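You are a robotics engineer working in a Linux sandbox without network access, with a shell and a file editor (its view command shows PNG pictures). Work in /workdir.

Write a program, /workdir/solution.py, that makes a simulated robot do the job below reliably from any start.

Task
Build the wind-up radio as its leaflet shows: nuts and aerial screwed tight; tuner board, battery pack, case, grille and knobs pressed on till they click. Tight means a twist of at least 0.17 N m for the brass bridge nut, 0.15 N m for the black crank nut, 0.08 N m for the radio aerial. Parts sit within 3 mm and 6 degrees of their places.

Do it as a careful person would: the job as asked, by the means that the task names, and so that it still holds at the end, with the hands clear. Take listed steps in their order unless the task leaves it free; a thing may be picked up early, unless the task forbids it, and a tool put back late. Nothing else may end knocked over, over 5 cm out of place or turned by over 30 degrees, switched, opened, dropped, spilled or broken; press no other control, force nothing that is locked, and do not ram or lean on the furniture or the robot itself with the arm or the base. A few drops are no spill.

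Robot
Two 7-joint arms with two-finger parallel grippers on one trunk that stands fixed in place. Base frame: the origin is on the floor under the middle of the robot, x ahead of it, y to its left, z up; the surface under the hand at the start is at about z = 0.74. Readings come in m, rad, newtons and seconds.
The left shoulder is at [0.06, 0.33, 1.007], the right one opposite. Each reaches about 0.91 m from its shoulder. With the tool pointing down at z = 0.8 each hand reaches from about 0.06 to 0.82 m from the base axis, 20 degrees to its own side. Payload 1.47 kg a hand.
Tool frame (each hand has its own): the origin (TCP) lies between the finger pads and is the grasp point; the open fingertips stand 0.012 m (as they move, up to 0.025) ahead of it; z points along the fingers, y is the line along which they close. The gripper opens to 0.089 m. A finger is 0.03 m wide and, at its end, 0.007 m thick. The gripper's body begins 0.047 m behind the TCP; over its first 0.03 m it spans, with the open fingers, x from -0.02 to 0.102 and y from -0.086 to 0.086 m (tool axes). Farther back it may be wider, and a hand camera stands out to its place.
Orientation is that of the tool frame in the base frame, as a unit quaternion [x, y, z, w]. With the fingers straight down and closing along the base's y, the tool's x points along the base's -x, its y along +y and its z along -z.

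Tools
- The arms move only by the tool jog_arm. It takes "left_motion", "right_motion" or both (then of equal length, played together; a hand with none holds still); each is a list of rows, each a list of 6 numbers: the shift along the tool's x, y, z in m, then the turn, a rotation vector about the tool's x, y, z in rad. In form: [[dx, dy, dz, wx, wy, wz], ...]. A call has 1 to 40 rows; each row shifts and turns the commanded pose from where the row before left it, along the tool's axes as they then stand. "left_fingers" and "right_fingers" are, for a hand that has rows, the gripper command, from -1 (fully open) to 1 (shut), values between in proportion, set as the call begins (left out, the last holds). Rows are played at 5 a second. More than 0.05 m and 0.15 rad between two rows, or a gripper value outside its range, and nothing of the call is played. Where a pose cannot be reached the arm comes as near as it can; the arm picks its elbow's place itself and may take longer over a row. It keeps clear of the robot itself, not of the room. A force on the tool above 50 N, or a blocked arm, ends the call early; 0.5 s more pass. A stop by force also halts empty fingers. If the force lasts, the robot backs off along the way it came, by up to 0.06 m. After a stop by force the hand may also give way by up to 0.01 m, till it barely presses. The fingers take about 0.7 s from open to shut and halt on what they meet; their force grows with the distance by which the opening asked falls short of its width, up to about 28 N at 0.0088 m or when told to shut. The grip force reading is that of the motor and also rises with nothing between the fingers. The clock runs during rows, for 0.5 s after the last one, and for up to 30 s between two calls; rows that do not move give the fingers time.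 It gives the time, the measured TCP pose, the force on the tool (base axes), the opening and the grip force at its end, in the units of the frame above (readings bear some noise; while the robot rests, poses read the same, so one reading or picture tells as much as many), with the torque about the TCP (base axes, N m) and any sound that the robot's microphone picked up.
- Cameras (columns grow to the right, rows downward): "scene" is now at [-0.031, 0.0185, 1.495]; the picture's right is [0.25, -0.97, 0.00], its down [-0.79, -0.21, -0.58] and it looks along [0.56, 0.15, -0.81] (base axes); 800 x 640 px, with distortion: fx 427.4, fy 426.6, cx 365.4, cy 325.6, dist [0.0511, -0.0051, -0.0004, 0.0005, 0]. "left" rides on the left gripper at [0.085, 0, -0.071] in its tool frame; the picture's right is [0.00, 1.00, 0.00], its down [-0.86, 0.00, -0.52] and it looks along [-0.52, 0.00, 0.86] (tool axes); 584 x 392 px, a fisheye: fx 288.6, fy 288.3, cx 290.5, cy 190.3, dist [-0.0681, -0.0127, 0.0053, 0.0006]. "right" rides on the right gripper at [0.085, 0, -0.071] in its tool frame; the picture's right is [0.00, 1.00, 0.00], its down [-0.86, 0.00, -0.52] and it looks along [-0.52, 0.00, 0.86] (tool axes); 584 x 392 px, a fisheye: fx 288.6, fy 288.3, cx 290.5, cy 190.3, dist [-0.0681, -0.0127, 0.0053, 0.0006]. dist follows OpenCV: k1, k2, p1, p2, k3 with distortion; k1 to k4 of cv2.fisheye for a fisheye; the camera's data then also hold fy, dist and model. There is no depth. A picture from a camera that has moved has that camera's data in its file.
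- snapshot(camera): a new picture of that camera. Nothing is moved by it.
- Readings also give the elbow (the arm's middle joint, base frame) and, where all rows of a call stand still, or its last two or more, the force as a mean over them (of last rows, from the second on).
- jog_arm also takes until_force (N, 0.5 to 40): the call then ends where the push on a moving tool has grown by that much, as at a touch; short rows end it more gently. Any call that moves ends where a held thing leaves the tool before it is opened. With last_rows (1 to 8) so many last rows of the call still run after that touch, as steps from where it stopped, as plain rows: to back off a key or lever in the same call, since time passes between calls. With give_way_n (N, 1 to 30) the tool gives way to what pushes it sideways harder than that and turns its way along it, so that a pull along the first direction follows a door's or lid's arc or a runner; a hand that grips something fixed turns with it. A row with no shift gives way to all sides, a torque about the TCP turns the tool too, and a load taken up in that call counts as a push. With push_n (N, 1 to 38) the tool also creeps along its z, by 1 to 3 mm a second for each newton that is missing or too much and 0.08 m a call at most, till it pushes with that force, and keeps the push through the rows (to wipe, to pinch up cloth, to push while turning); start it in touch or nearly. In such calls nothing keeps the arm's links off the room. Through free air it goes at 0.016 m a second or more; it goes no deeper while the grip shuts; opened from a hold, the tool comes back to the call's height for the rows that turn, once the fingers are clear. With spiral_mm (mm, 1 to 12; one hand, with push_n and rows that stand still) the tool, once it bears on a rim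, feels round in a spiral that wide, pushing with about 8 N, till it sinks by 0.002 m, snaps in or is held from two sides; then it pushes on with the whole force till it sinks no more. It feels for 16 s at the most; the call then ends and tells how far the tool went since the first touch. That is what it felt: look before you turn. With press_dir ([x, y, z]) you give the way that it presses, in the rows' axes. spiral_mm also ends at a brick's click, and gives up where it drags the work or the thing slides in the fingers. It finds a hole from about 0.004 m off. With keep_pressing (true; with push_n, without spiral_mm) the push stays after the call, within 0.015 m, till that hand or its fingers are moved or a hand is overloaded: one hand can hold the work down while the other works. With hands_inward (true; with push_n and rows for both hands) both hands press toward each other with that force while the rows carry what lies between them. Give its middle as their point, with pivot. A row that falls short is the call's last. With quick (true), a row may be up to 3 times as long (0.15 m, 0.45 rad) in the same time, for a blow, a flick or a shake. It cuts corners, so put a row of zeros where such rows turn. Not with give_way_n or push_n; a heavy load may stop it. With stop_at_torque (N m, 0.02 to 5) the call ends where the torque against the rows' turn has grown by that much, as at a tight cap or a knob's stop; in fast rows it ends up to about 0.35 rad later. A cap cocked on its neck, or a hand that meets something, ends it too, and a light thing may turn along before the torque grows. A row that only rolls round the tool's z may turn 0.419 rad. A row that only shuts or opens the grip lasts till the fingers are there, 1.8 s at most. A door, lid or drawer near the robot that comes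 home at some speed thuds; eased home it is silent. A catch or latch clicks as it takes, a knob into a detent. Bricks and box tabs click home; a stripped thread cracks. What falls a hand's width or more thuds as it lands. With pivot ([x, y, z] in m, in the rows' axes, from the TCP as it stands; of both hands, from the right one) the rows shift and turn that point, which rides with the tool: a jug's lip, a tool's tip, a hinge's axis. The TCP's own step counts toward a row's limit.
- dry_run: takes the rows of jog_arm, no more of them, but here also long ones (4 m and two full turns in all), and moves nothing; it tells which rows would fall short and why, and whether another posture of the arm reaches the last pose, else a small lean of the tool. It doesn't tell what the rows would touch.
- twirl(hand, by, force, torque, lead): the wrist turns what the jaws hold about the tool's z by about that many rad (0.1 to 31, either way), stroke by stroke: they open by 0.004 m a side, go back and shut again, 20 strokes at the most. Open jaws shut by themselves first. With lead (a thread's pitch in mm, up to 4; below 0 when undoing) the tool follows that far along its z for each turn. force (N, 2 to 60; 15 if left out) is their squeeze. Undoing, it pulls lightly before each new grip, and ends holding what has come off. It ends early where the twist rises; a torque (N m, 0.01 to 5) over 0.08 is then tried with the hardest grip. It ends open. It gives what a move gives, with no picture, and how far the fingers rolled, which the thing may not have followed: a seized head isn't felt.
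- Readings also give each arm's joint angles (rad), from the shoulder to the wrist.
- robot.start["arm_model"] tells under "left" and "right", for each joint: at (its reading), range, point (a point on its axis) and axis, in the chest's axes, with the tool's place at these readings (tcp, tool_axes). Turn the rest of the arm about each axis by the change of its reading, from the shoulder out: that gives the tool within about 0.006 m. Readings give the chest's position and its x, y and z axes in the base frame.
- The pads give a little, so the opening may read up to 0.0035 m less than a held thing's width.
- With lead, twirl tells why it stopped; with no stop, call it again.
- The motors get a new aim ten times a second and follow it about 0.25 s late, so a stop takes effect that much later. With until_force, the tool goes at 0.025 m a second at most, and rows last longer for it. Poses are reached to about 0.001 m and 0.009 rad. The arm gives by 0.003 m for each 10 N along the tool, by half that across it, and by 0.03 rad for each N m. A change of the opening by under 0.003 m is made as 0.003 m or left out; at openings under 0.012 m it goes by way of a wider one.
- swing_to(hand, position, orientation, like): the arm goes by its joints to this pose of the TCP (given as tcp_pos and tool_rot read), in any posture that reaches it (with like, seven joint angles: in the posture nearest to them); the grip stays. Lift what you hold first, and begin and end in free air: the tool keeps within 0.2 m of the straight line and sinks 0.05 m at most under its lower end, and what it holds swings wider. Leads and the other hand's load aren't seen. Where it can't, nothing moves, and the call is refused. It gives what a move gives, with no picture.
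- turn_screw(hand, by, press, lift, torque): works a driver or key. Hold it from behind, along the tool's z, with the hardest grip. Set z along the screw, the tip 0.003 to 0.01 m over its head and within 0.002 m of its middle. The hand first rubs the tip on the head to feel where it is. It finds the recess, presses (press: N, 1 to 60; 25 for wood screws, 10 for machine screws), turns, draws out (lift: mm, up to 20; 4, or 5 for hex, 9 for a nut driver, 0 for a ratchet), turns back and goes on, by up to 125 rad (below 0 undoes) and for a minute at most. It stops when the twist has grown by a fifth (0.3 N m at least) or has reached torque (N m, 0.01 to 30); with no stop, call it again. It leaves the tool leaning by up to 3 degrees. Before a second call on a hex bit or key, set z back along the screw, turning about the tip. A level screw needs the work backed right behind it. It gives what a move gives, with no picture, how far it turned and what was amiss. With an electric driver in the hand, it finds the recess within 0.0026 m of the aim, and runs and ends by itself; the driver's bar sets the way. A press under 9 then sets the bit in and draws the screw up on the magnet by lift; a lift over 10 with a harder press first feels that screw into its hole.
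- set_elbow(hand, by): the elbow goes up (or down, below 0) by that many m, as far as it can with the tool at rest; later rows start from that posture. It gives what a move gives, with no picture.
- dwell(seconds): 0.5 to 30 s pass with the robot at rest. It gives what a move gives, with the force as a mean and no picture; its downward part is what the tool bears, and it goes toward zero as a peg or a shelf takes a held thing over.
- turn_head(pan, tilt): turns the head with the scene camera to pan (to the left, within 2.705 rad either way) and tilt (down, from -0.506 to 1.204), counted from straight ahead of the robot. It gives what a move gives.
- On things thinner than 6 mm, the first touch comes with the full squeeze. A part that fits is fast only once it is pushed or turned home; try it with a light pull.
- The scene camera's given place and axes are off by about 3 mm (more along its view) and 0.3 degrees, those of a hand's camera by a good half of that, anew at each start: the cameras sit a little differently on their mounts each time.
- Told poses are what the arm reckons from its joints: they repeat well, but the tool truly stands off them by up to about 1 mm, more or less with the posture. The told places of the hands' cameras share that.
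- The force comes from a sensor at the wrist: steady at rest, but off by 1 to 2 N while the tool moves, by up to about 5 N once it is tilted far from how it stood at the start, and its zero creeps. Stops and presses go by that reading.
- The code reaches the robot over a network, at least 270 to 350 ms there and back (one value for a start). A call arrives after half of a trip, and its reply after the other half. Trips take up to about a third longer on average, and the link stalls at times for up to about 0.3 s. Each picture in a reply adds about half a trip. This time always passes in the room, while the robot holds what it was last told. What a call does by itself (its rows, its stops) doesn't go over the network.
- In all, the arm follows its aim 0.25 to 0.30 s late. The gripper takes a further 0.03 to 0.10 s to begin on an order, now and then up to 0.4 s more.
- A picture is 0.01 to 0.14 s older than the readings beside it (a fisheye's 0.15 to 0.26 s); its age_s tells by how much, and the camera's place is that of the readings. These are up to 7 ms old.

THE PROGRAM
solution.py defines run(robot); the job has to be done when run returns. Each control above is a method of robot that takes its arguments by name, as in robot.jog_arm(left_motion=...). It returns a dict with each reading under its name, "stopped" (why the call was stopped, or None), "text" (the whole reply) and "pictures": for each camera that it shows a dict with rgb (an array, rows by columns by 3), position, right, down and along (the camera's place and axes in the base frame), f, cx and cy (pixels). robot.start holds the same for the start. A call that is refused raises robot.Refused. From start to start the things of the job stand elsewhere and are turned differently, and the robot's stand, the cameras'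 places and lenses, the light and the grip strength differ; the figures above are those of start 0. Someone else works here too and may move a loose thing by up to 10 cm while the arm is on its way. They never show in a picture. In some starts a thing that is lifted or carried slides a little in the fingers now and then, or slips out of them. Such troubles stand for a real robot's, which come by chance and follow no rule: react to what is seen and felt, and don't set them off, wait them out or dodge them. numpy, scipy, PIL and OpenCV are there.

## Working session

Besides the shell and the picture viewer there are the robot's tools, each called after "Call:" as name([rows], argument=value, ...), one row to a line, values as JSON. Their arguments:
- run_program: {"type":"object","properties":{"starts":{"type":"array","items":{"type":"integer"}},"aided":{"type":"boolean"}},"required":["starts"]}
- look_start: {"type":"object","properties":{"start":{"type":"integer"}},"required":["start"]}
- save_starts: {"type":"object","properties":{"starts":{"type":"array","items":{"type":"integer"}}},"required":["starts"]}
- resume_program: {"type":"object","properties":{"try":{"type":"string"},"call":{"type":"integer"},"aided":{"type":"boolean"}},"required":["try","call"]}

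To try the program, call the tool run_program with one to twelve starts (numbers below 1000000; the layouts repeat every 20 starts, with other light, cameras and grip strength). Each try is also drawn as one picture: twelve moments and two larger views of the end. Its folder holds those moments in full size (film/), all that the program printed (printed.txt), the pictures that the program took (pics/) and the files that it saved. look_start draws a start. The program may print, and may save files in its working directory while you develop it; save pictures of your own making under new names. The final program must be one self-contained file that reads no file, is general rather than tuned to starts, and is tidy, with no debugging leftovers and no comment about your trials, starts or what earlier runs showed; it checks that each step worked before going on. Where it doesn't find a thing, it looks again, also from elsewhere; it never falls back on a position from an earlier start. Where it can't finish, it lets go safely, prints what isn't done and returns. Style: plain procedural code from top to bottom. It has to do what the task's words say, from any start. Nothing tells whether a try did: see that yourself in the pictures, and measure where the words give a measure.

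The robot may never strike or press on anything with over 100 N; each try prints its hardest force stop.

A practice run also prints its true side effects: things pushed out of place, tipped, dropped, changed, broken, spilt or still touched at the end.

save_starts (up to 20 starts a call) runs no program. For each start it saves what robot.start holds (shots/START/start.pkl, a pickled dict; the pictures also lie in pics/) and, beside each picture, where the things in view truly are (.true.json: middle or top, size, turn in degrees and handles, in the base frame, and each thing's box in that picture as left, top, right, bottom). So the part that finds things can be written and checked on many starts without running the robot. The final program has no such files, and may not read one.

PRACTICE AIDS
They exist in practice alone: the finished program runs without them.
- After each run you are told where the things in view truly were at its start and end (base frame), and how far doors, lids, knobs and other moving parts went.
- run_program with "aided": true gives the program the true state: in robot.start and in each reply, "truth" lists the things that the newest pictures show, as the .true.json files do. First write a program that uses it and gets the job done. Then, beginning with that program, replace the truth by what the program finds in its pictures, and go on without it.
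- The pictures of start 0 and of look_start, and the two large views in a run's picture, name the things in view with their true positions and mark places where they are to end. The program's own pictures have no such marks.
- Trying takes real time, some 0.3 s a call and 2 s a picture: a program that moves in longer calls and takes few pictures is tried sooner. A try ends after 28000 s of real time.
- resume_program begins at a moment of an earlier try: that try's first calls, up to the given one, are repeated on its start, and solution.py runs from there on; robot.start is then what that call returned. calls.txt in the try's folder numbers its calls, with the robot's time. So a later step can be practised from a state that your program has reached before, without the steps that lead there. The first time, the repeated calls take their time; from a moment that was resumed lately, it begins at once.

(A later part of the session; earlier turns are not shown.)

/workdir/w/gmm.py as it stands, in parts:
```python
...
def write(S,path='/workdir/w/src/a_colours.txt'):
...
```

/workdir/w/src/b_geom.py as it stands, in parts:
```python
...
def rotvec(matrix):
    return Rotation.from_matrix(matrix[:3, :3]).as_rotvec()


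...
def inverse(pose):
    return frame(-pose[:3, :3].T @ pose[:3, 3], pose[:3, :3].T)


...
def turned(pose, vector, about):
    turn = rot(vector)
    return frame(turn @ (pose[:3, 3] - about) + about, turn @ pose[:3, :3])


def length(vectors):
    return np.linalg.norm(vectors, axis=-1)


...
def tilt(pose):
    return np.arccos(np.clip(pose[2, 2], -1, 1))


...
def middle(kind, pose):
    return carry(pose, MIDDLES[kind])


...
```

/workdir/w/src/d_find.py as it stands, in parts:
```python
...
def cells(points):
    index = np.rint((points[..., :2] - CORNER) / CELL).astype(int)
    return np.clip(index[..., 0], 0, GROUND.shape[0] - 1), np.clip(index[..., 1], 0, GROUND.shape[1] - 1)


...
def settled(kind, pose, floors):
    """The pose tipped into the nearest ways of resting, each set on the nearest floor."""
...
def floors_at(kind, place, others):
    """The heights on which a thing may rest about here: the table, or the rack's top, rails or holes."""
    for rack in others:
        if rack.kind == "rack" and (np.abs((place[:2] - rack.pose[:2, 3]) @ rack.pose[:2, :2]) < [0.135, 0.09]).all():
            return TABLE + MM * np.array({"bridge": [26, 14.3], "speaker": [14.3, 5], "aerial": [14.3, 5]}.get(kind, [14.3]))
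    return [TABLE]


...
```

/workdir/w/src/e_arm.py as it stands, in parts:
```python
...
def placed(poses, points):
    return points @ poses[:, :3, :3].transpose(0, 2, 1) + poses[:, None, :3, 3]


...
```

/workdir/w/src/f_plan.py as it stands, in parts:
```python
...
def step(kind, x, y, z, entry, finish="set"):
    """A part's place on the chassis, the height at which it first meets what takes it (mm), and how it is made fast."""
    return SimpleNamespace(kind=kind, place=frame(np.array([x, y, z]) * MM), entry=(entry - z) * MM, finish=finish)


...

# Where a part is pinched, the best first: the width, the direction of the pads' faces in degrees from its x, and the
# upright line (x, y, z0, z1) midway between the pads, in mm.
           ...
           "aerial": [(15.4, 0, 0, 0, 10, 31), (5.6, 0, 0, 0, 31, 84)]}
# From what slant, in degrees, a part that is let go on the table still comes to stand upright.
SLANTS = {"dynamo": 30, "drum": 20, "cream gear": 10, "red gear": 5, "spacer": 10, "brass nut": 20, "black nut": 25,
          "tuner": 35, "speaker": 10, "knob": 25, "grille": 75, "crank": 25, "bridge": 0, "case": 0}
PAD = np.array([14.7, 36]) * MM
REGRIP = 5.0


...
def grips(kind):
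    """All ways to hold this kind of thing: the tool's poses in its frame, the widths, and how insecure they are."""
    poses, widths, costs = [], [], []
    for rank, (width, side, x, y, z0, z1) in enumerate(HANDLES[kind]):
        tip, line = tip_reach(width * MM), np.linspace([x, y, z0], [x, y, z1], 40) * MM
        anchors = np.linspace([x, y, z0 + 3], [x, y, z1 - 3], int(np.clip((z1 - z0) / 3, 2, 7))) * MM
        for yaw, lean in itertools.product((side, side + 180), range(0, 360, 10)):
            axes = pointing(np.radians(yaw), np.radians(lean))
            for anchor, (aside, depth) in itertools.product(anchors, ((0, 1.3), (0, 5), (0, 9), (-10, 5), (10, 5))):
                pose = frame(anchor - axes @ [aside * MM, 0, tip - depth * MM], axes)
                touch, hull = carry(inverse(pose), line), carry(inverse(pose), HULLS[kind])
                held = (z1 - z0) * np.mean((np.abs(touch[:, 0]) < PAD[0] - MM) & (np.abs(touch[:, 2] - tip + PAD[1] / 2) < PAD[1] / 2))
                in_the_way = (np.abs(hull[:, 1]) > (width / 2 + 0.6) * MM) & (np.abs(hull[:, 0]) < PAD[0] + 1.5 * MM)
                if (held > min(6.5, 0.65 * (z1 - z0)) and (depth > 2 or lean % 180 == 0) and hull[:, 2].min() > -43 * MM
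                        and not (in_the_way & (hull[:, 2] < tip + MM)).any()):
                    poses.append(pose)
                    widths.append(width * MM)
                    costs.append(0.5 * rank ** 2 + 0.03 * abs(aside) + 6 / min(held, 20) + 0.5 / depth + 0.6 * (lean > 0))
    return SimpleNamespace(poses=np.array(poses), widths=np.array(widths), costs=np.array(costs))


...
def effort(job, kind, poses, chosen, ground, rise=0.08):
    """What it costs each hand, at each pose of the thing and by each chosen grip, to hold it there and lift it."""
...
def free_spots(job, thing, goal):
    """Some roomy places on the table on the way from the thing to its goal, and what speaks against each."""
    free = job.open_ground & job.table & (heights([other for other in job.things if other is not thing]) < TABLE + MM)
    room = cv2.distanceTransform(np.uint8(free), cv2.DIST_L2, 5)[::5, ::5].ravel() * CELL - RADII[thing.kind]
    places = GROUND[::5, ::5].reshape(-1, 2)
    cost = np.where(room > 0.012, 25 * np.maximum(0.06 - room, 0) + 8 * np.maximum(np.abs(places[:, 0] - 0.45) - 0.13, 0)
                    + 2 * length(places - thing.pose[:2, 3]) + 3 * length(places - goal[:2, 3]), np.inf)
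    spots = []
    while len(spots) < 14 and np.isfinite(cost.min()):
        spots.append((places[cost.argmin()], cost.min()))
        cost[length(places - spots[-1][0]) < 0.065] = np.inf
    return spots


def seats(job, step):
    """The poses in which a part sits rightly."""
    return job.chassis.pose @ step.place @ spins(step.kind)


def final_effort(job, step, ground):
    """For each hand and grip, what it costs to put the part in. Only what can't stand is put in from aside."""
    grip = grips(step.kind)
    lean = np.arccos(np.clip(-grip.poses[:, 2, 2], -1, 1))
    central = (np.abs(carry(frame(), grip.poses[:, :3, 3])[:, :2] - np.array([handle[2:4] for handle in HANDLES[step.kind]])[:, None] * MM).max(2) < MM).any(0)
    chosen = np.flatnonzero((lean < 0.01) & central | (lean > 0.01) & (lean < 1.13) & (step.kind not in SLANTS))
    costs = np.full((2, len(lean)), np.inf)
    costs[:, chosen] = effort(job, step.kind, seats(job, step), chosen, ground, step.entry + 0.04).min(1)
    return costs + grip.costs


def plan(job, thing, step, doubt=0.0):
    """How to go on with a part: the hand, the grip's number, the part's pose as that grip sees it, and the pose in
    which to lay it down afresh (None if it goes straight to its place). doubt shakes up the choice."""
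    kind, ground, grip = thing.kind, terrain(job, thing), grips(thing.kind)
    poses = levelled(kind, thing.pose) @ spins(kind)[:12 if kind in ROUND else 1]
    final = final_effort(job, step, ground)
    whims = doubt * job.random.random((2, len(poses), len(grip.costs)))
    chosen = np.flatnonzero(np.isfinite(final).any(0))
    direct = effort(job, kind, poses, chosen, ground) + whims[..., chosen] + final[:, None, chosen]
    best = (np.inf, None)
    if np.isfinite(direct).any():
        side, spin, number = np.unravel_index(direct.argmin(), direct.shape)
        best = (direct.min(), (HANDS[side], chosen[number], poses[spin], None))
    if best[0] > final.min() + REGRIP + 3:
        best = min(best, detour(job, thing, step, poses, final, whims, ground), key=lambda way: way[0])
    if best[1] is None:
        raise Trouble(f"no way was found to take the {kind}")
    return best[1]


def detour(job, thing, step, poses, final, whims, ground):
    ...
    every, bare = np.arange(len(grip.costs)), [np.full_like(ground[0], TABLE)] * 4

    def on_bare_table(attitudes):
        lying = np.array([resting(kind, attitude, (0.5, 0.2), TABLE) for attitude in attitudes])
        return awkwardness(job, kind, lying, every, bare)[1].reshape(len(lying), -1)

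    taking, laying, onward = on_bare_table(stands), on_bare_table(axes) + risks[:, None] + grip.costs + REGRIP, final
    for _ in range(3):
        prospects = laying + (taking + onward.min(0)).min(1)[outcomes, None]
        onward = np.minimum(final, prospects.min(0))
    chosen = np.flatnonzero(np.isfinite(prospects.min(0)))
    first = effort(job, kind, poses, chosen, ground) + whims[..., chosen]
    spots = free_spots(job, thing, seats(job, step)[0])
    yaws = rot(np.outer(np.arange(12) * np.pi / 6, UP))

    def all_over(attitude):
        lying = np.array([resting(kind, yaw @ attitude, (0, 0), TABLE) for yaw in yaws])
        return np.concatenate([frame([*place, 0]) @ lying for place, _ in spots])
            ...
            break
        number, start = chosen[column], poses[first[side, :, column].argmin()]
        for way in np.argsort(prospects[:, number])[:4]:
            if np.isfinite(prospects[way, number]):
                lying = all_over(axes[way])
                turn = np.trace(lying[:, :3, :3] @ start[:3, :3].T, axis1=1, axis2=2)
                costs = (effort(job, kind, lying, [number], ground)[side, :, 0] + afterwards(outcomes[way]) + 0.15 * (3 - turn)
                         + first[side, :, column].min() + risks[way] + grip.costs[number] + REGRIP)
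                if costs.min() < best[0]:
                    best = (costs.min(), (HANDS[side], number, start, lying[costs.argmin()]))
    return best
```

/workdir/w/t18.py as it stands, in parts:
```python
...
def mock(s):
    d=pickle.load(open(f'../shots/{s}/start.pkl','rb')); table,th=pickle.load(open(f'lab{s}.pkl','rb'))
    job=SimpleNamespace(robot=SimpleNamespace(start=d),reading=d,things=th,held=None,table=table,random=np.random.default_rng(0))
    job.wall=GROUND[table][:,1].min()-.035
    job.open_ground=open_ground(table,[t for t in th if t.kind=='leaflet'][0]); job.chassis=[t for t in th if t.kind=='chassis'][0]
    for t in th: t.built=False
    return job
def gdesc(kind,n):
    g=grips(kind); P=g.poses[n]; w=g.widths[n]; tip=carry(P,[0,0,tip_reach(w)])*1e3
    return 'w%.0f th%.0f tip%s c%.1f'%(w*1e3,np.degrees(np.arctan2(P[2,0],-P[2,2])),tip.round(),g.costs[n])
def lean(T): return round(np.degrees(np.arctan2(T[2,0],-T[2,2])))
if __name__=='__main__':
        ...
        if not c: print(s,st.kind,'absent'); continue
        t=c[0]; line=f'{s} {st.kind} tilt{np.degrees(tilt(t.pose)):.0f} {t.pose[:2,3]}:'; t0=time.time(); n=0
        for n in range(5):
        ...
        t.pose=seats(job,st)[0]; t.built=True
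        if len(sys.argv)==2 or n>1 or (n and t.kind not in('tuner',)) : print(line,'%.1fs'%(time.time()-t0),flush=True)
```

```bash
cd /workdir/w && python3 - <<'EOF'
s=open('src/f_plan.py').read()
s=s.replace("((0, 1.3), (0, 5), (0, 9), (-10, 5), (10, 5))","PAD_PLACES")
s=s.replace("PAD = np.array([14.7, 36]) * MM\n","PAD = np.array([14.7, 36]) * MM\nPAD_PLACES = [(0, 1.3), (0, 5), (0, 9), (-11, 4), (11, 4), (-7, 7), (7, 7)]\n")
s=s.replace("int(np.clip((z1 - z0) / 3, 2, 7))","int(np.clip((z1 - z0) / 3, 2, 5))")
open('src/f_plan.py','w').write(s)
EOF
(OMP_NUM_THREADS=1 python3 t18.py 0 1 2 4 6 8 > /tmp/a.txt & OMP_NUM_THREADS=1 python3 t18.py 10 12 13 15 16 18 > /tmp/b.txt; wait); cat /tmp/a.txt /tmp/b.txt | grep -v "tilt0 .*put.* tilt0 .*th0 tip[^]]*] c... pick0]"| cut -c1-330
```

```text
0 dynamo tilt128 [ 0.51 -0.22]: [r w28 th120 tip[-8.  0.  7.] c1.0 pick-8 put20 tilt100 [ 0.39 -0.07]] [l w28 th60 tip[-4.  0. 12.] c1.1 pick-30 put45 tilt15 [ 0.39 -0.09]] [r w28 th0 tip[ 0.  0. 14.] c0.8 pick0] 18.3s
0 battery tilt91 [0.41 0.5 ]: [l w28 th-90 tip[ 4. -0. 26.] c1.4 pick1 put0 tilt90 [0.44 0.46]] [l w28 th-40 tip[-6.  0. 25.] c1.7 pick50] 8.6s
1 red gear tilt63 [ 0.64 -0.21]: [r w38 th-50 tip[-4.  0. 27.] c1.4 pick13 put-45 tilt5 [ 0.38 -0.16]] [l w38 th0 tip[ 0.  0. 25.] c0.9 pick0] 3.9s
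1 battery tilt92 [0.31 0.2 ]: [r w28 th-90 tip[ 4. -0.  4.] c1.4 pick2 put0 tilt90 [ 0.36 -0.15]] [r w28 th-40 tip[-6.  0. 25.] c1.7 pick50] 9.1s
1 tuner tilt109 [0.41 0.16]: FAIL 5.0s
2 dynamo tilt90 [ 0.68 -0.26]: [r w28 th60 tip[-4.  0. 12.] c1.1 pick-30 put45 tilt15 [0.38 0.21]] [l w28 th0 tip[ 0.  0. 14.] c0.8 pick0] 9.2s
2 battery tilt93 [0.64 0.24]: FAIL 8.5s
4 spacer tilt90 [ 0.68 -0.06]: [r w16 th90 tip[-5.  0.  3.] c1.1 pick0 put0 tilt90 [ 0.48 -0.05]] [r w16 th60 tip[ 2. -0. 21.] c1.6 pick-30 put55 tilt5 [ 0.48 -0.07]] [l w16 th0 tip[ 0.  0. 23.] c0.5 pick0] 8.0s
4 bridge tilt0 [ 0.57 -0.2 ]: [r w26 th0 tip[1. 0. 2.] c1.8 pick0 put0 tilt0 [ 0.44 -0.35]] [r w26 th0 tip[1. 0. 2.] c1.8 pick0 put0 tilt0 [ 0.44 -0.35]] [r w26 th0 tip[1. 0. 2.] c1.8 pick0 put0 tilt0 [ 0.44 -0.35]] [r w26 th0 tip[1. 0. 2.] c1.8 pick0 put0 tilt0 [ 0.44 -0.35]] [r w26 th0 tip[1. 0. 2.] c1.8 pick0 put0 tilt0 [ 0.4
4 battery tilt92 [ 0.36 -0.1 ]: FAIL 8.8s
6 red gear tilt72 [ 0.38 -0.15]: [r w38 th40 tip[-6.  0. 18.] c1.8 pick-31 put35 tilt5 [0.41 0.17]] [r w38 th0 tip[ 0.  0. 25.] c0.9 pick0] 3.8s
6 battery tilt90 [ 0.3  -0.05]: [l w28 th90 tip[ 4.  0. 26.] c1.4 pick0 put0 tilt90 [ 0.34 -0.05]] [l w28 th-40 tip[-6.  0. 25.] c1.7 pick50] 9.6s
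8 cream gear tilt46 [ 0.72 -0.09]: [r w13 th-40 tip[-11.   0.  35.] c2.4 pick5 put-40 tilt0 [ 0.44 -0.07]] [l w43 th0 tip[ 0.  0. 14.] c0.8 pick0] 6.3s
8 tuner tilt110 [0.72 0.11]: [l w64 th-100 tip[-1.  2. 23.] c1.8 pick10 put9 tilt109 [0.61 0.45]] [l w64 th80 tip[-1. -4. 20.] c1.5 pick-29 put60 tilt20 [0.57 0.45]] [l w52 th0 tip[ 0.  4. 23.] c0.9 pick0] 10.4s
10 drum tilt0 [ 0.6 -0.3]: [r w16 th0 tip[ 0.  0. 23.] c0.4 pick0 put0 tilt0 [ 0.58 -0.35]] [r w16 th0 tip[ 0.  0. 23.] c0.4 pick0 put0 tilt0 [ 0.58 -0.35]] [r w16 th0 tip[ 0.  0. 23.] c0.4 pick0 put0 tilt0 [ 0.58 -0.35]] [r w16 th0 tip[ 0.  0. 23.] c0.4 pick0 put0 tilt0 [ 0.58 -0.35]] [r w16 th0 tip[ 0.  0. 23.] c0.4 pick0 put0
10 spacer tilt91 [ 0.46 -0.03]: [r w16 th-50 tip[ 4.  0. 21.] c1.7 pick41 put-40 tilt10 [0.47 0.02]] [l w16 th0 tip[ 0.  0. 16.] c0.4 pick0] 4.1s
10 battery tilt89 [ 0.4 -0.2]: [r w28 th90 tip[ 4.  0. 15.] c1.4 pick1 put0 tilt90 [ 0.44 -0.17]] [l w28 th-40 tip[-6.  0. 25.] c1.7 pick50] 9.3s
12 drum tilt22 [ 0.52 -0.3 ]: [r w16 th0 tip[ 0.  0. 53.] c0.4 pick22 put0 tilt0 [0.5  0.05]] [l w16 th0 tip[ 0.  0. 57.] c0.4 pick0] 7.1s
12 battery tilt90 [0.38 0.01]: [l w28 th-90 tip[ 5. -0. 15.] c1.0 pick0 put0 tilt90 [ 0.41 -0.07]] [l w28 th-40 tip[-6.  0. 25.] c1.7 pick50] 9.7s
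13 battery tilt92 [0.39 0.21]: [l w28 th-90 tip[ 4. -0.  4.] c1.4 pick2 put0 tilt90 [0.43 0.03]] [r w28 th-40 tip[-6.  0. 25.] c1.7 pick50] 9.4s
13 black nut tilt0 [ 0.44 -0.3 ]: [r w25 th0 tip[0. 0. 2.] c0.5 pick0 put5 tilt5 [0.46 0.01]] [l w25 th0 tip[0. 0. 2.] c0.5 pick0] 5.9s
15 battery tilt92 [0.41 0.01]: [l w28 th-90 tip[ 5. -0.  4.] c1.1 pick2 put0 tilt90 [ 0.39 -0.03]] [l w28 th-40 tip[-6.  0. 25.] c1.7 pick50] 8.7s
16 red gear tilt179 [0.5  0.11]: [r w13 th140 tip[ 3.  0. 10.] c1.7 pick-41 put56 tilt84 [ 0.4  -0.23]] [l w38 th0 tip[ 0.  0. 25.] c0.9 pick64] 4.8s
16 battery tilt91 [0.43 0.13]: FAIL 7.3s
18 drum tilt29 [ 0.66 -0.25]: [r w16 th30 tip[-5.  0. 24.] c1.0 pick1 put25 tilt5 [0.39 0.33]] [l w16 th0 tip[ 0.  0. 57.] c0.4 pick0] 7.7s
18 battery tilt88 [0.33 0.1 ]: [r w28 th90 tip[ 4.  0. 46.] c1.4 pick2 put0 tilt90 [0.35 0.06]] [r w28 th-40 tip[-6.  0. 25.] c1.7 pick50] 11.7s
18 tuner tilt110 [0.5  0.29]: [l w52 th-110 tip[-0. -1. 51.] c1.5 pick0 put-1 tilt109 [0.48 0.33]] [l w64 th80 tip[-1. -4. 20.] c1.5 pick-29 put60 tilt20 [0.49 0.31]] [l w52 th0 tip[ 0.  4. 23.] c0.9 pick0] 14.6s
```

```bash
cd /workdir/w && python3 - <<'EOF'
s=open('src/f_plan.py').read()
a=s.index("# Where a part is pinched"); b=s.index("# From what slant")
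s=s[:a]+'''# Where a part may be pinched: the width, the direction of the pads' faces in degrees from its x, the upright line
# (x, y, z0, z1) midway between the pads in mm, and how much speaks against it.
HANDLES = {"dynamo": [(27.6, 0, 0, 0, 0, 21.8, 0)], "drum": [(16, 0, 0, 0, 14, 80, 0)], "spacer": [(15.6, 0, 0, 0, 0, 35.2, 0)],
           "cream gear": [(42.8, 0, 0, 0, 15, 24, 0), (12.8, 0, 0, 0, 24, 34.2, 0.5), (17.6, 0, 0, 0, 0, 15, 0.5)],
           "red gear": [(38.4, 0, 0, 0, 24, 33, 0), (13.2, 0, 0, 0, 0, 14.5, 0.5)], "bridge": [(26, 0, 1, 0, 0, 6, 0)],
           "brass nut": [(24, 0, 0, 0, 3, 14.2, 0)], "black nut": [(24.6, 0, 0, 0, 0, 16, 0)],
           "battery": [(28, 0, -2, 0, 1, 49, 0), (28, 0, 2, 0, 1, 49, 0), (14, 90, 0, 0, 1, 49, 0.3)],
           "tuner": [(64.4, 90, -0.7, 4, 3, 17.6, 0), (51.6, 90, 0, 4, 20, 61, 0.5)], "case": [(20, 0, 0, 16.5, 63, 78, 0)],
           "speaker": [(55.6, 0, 0, 0, 41.7, 48.3, 0), (32, 0, 0, 0, 0, 20, 0)],
           "knob": [(24.8, 0, 0, 0, 0, 15.8, 0)], "grille": [(57.8, 0, 0, 0, 0, 12.3, 0)],
           "crank": [(23.6, 0, 0, 0, 0, 8.6, 0), (13.4, 0, 26, 0, 0, 8.4, 0.5), (67.4, 90, 21.9, 0, 0, 8.4, 4)],
           "aerial": [(15.4, 0, 0, 0, 10, 31, 0), (5.6, 0, 0, 0, 31, 84, 0.5)]}
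'''+s[b:]
s=s.replace("for rank, (width, side, x, y, z0, z1) in enumerate(HANDLES[kind]):","for width, side, x, y, z0, z1, dislike in HANDLES[kind]:")
s=s.replace("0.5 * rank ** 2 +","dislike +")
a=s.index("def final_effort"); b=s.index("def plan(")
s=s[:a]+'''def final_effort(job, step, ground):
    """For each hand and grip, what it costs to put the part in. A nut is held along its axis, to be turned."""
    grip = grips(step.kind)
    lean = np.arccos(np.clip(-grip.poses[:, 2, 2], -1, 1))
    allowed = lean < (1.13 if step.kind not in SLANTS else 0.01 if step.finish == "screw" else 0.55)
    if step.finish == "screw":
        allowed &= (lean > 0.01) | (length(grip.poses[:, :2, 3]) < MM)
    costs = np.full((2, len(lean)), np.inf)
    costs[:, allowed] = effort(job, step.kind, seats(job, step), np.flatnonzero(allowed), ground, step.entry + 0.04).min(1)
    return costs + grip.costs + 2 * lean


'''+s[b:]
s=s.replace("* CELL - RADII[thing.kind]","* CELL - min(RADII[thing.kind], 0.035)")
s=s.replace("laying + (taking + onward.min(0)).min(1)[outcomes, None]\n        onward = np.minimum(final, prospects.min(0))","laying + (taking + onward.min(0)).min(1)[outcomes, None]\n        onward = np.minimum(final, prospects.min(0) + REGRIP)")
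s=s.replace("""                if costs.min() < best[0]:""","""                costs[(ground[2][cells(placed(lying, SKINS[kind]))] > TABLE + MM).any(1)] = np.inf
                if costs.min() < best[0]:""")
open('src/f_plan.py','w').write(s)
s=open('t18.py').read()
s=s.replace("    for t in th: t.built=False\n","""    for t in th:
        t.built=False
        if t.kind not in FURNISHINGS:
            P=min(settled(t.kind,t.pose,floors_at(t.kind,middle(t.kind,t.pose),th)),key=lambda P:length(rotvec(P@inverse(t.pose))),default=t.pose)
            if length(rotvec(P@inverse(t.pose)))<.1: t.pose=P
""")
s=s.replace("n>1 or (n and t.kind not in('tuner',))","n>1 or (n and tl>5 and t.kind not in('tuner',))").replace("t0=time.time(); n=0","t0=time.time(); n=0; tl=np.degrees(tilt(t.pose))")
open('t18.py','w').write(s)
EOF
(OMP_NUM_THREADS=1 python3 t18.py 0 1 2 4 6 8 > /tmp/a.txt & OMP_NUM_THREADS=1 python3 t18.py 10 12 13 15 16 18 > /tmp/b.txt; wait); cat /tmp/a.txt /tmp/b.txt | cut -c1-260
```

```text
0 dynamo tilt128 [ 0.51 -0.22]: [r w28 th-120 tip[-8.  0.  8.] c1.0 pick8 put-20 tilt100 [ 0.39 -0.07]] [l w28 th60 tip[-4.  0. 12.] c1.1 pick-30 put45 tilt15 [ 0.39 -0.09]] [r w28 th0 tip[ 0.  0. 14.] c0.8 pick0] 30.6s
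1 red gear tilt64 [ 0.64 -0.21]: [r w38 th60 tip[ 2. -0. 15.] c2.0 pick-4 put60 tilt0 [ 0.38 -0.16]] [l w38 th0 tip[ 0.  0. 25.] c0.9 pick0] 7.2s
1 tuner tilt109 [0.41 0.16]: FAIL 6.6s
2 dynamo tilt90 [ 0.68 -0.26]: [r w28 th60 tip[-4.  0. 12.] c1.1 pick-30 put45 tilt15 [0.38 0.21]] [l w28 th0 tip[ 0.  0. 14.] c0.8 pick0] 13.0s
2 battery tilt90 [0.64 0.24]: [l w28 th90 tip[ 3.  0. 14.] c1.0 pick0 put0 tilt90 [0.35 0.13]] [l w28 th-40 tip[-8.  0. 25.] c1.7 pick50] 16.9s
4 spacer tilt90 [ 0.68 -0.06]: [r w16 th90 tip[-5.  0.  3.] c1.1 pick0 put0 tilt90 [ 0.5  -0.08]] [l w16 th-30 tip[ 8.  0. 23.] c1.8 pick60] 6.8s
6 battery tilt90 [ 0.3  -0.05]: [r w28 th90 tip[ 3.  0. 14.] c1.0 pick0 put0 tilt90 [ 0.34 -0.05]] [l w28 th-30 tip[-10.   0.  37.] c1.8 pick60] 15.4s
8 tuner tilt109 [0.72 0.11]: [l w64 th-100 tip[-1.  2. 23.] c1.8 pick9 put9 tilt109 [0.44 0.04]] [l w64 th80 tip[-1. -4. 20.] c1.5 pick-29 put60 tilt20 [0.42 0.02]] [l w52 th0 tip[ 0.  4. 23.] c0.9 pick0] 14.4s
10 spacer tilt90 [ 0.46 -0.03]: [r w16 th-50 tip[ 4.  0. 21.] c1.7 pick40 put-40 tilt10 [0.47 0.02]] [l w16 th0 tip[ 0.  0. 16.] c0.4 pick0] 11.4s
13 battery tilt90 [0.39 0.21]: [l w28 th-90 tip[ 3. -0. 36.] c1.0 pick0 put0 tilt90 [0.43 0.03]] [r w28 th-30 tip[-10.   0.  27.] c1.7 pick60] 16.0s
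16 red gear tilt180 [0.5  0.11]: [r w13 th140 tip[ 3.  0. 10.] c1.7 pick-40 put56 tilt84 [0.34 0.31]] [l w38 th-20 tip[-3.  0. 22.] c1.3 pick44] 7.6s
16 battery tilt91 [0.43 0.13]: [l w28 th-90 tip[ 2. -0. 14.] c1.4 pick1 put0 tilt90 [0.47 0.16]] [l w28 th-40 tip[-8.  0. 25.] c1.7 pick50] 15.9s
18 tuner tilt109 [0.5  0.29]: [l w52 th-110 tip[-0. -1. 51.] c1.5 pick-1 put-1 tilt109 [0.41 0.32]] [l w64 th80 tip[-1. -4. 20.] c1.5 pick-29 put60 tilt20 [0.49 0.28]] [l w52 th0 tip[ 0.  4. 23.] c0.9 pick0] 15.6s
```

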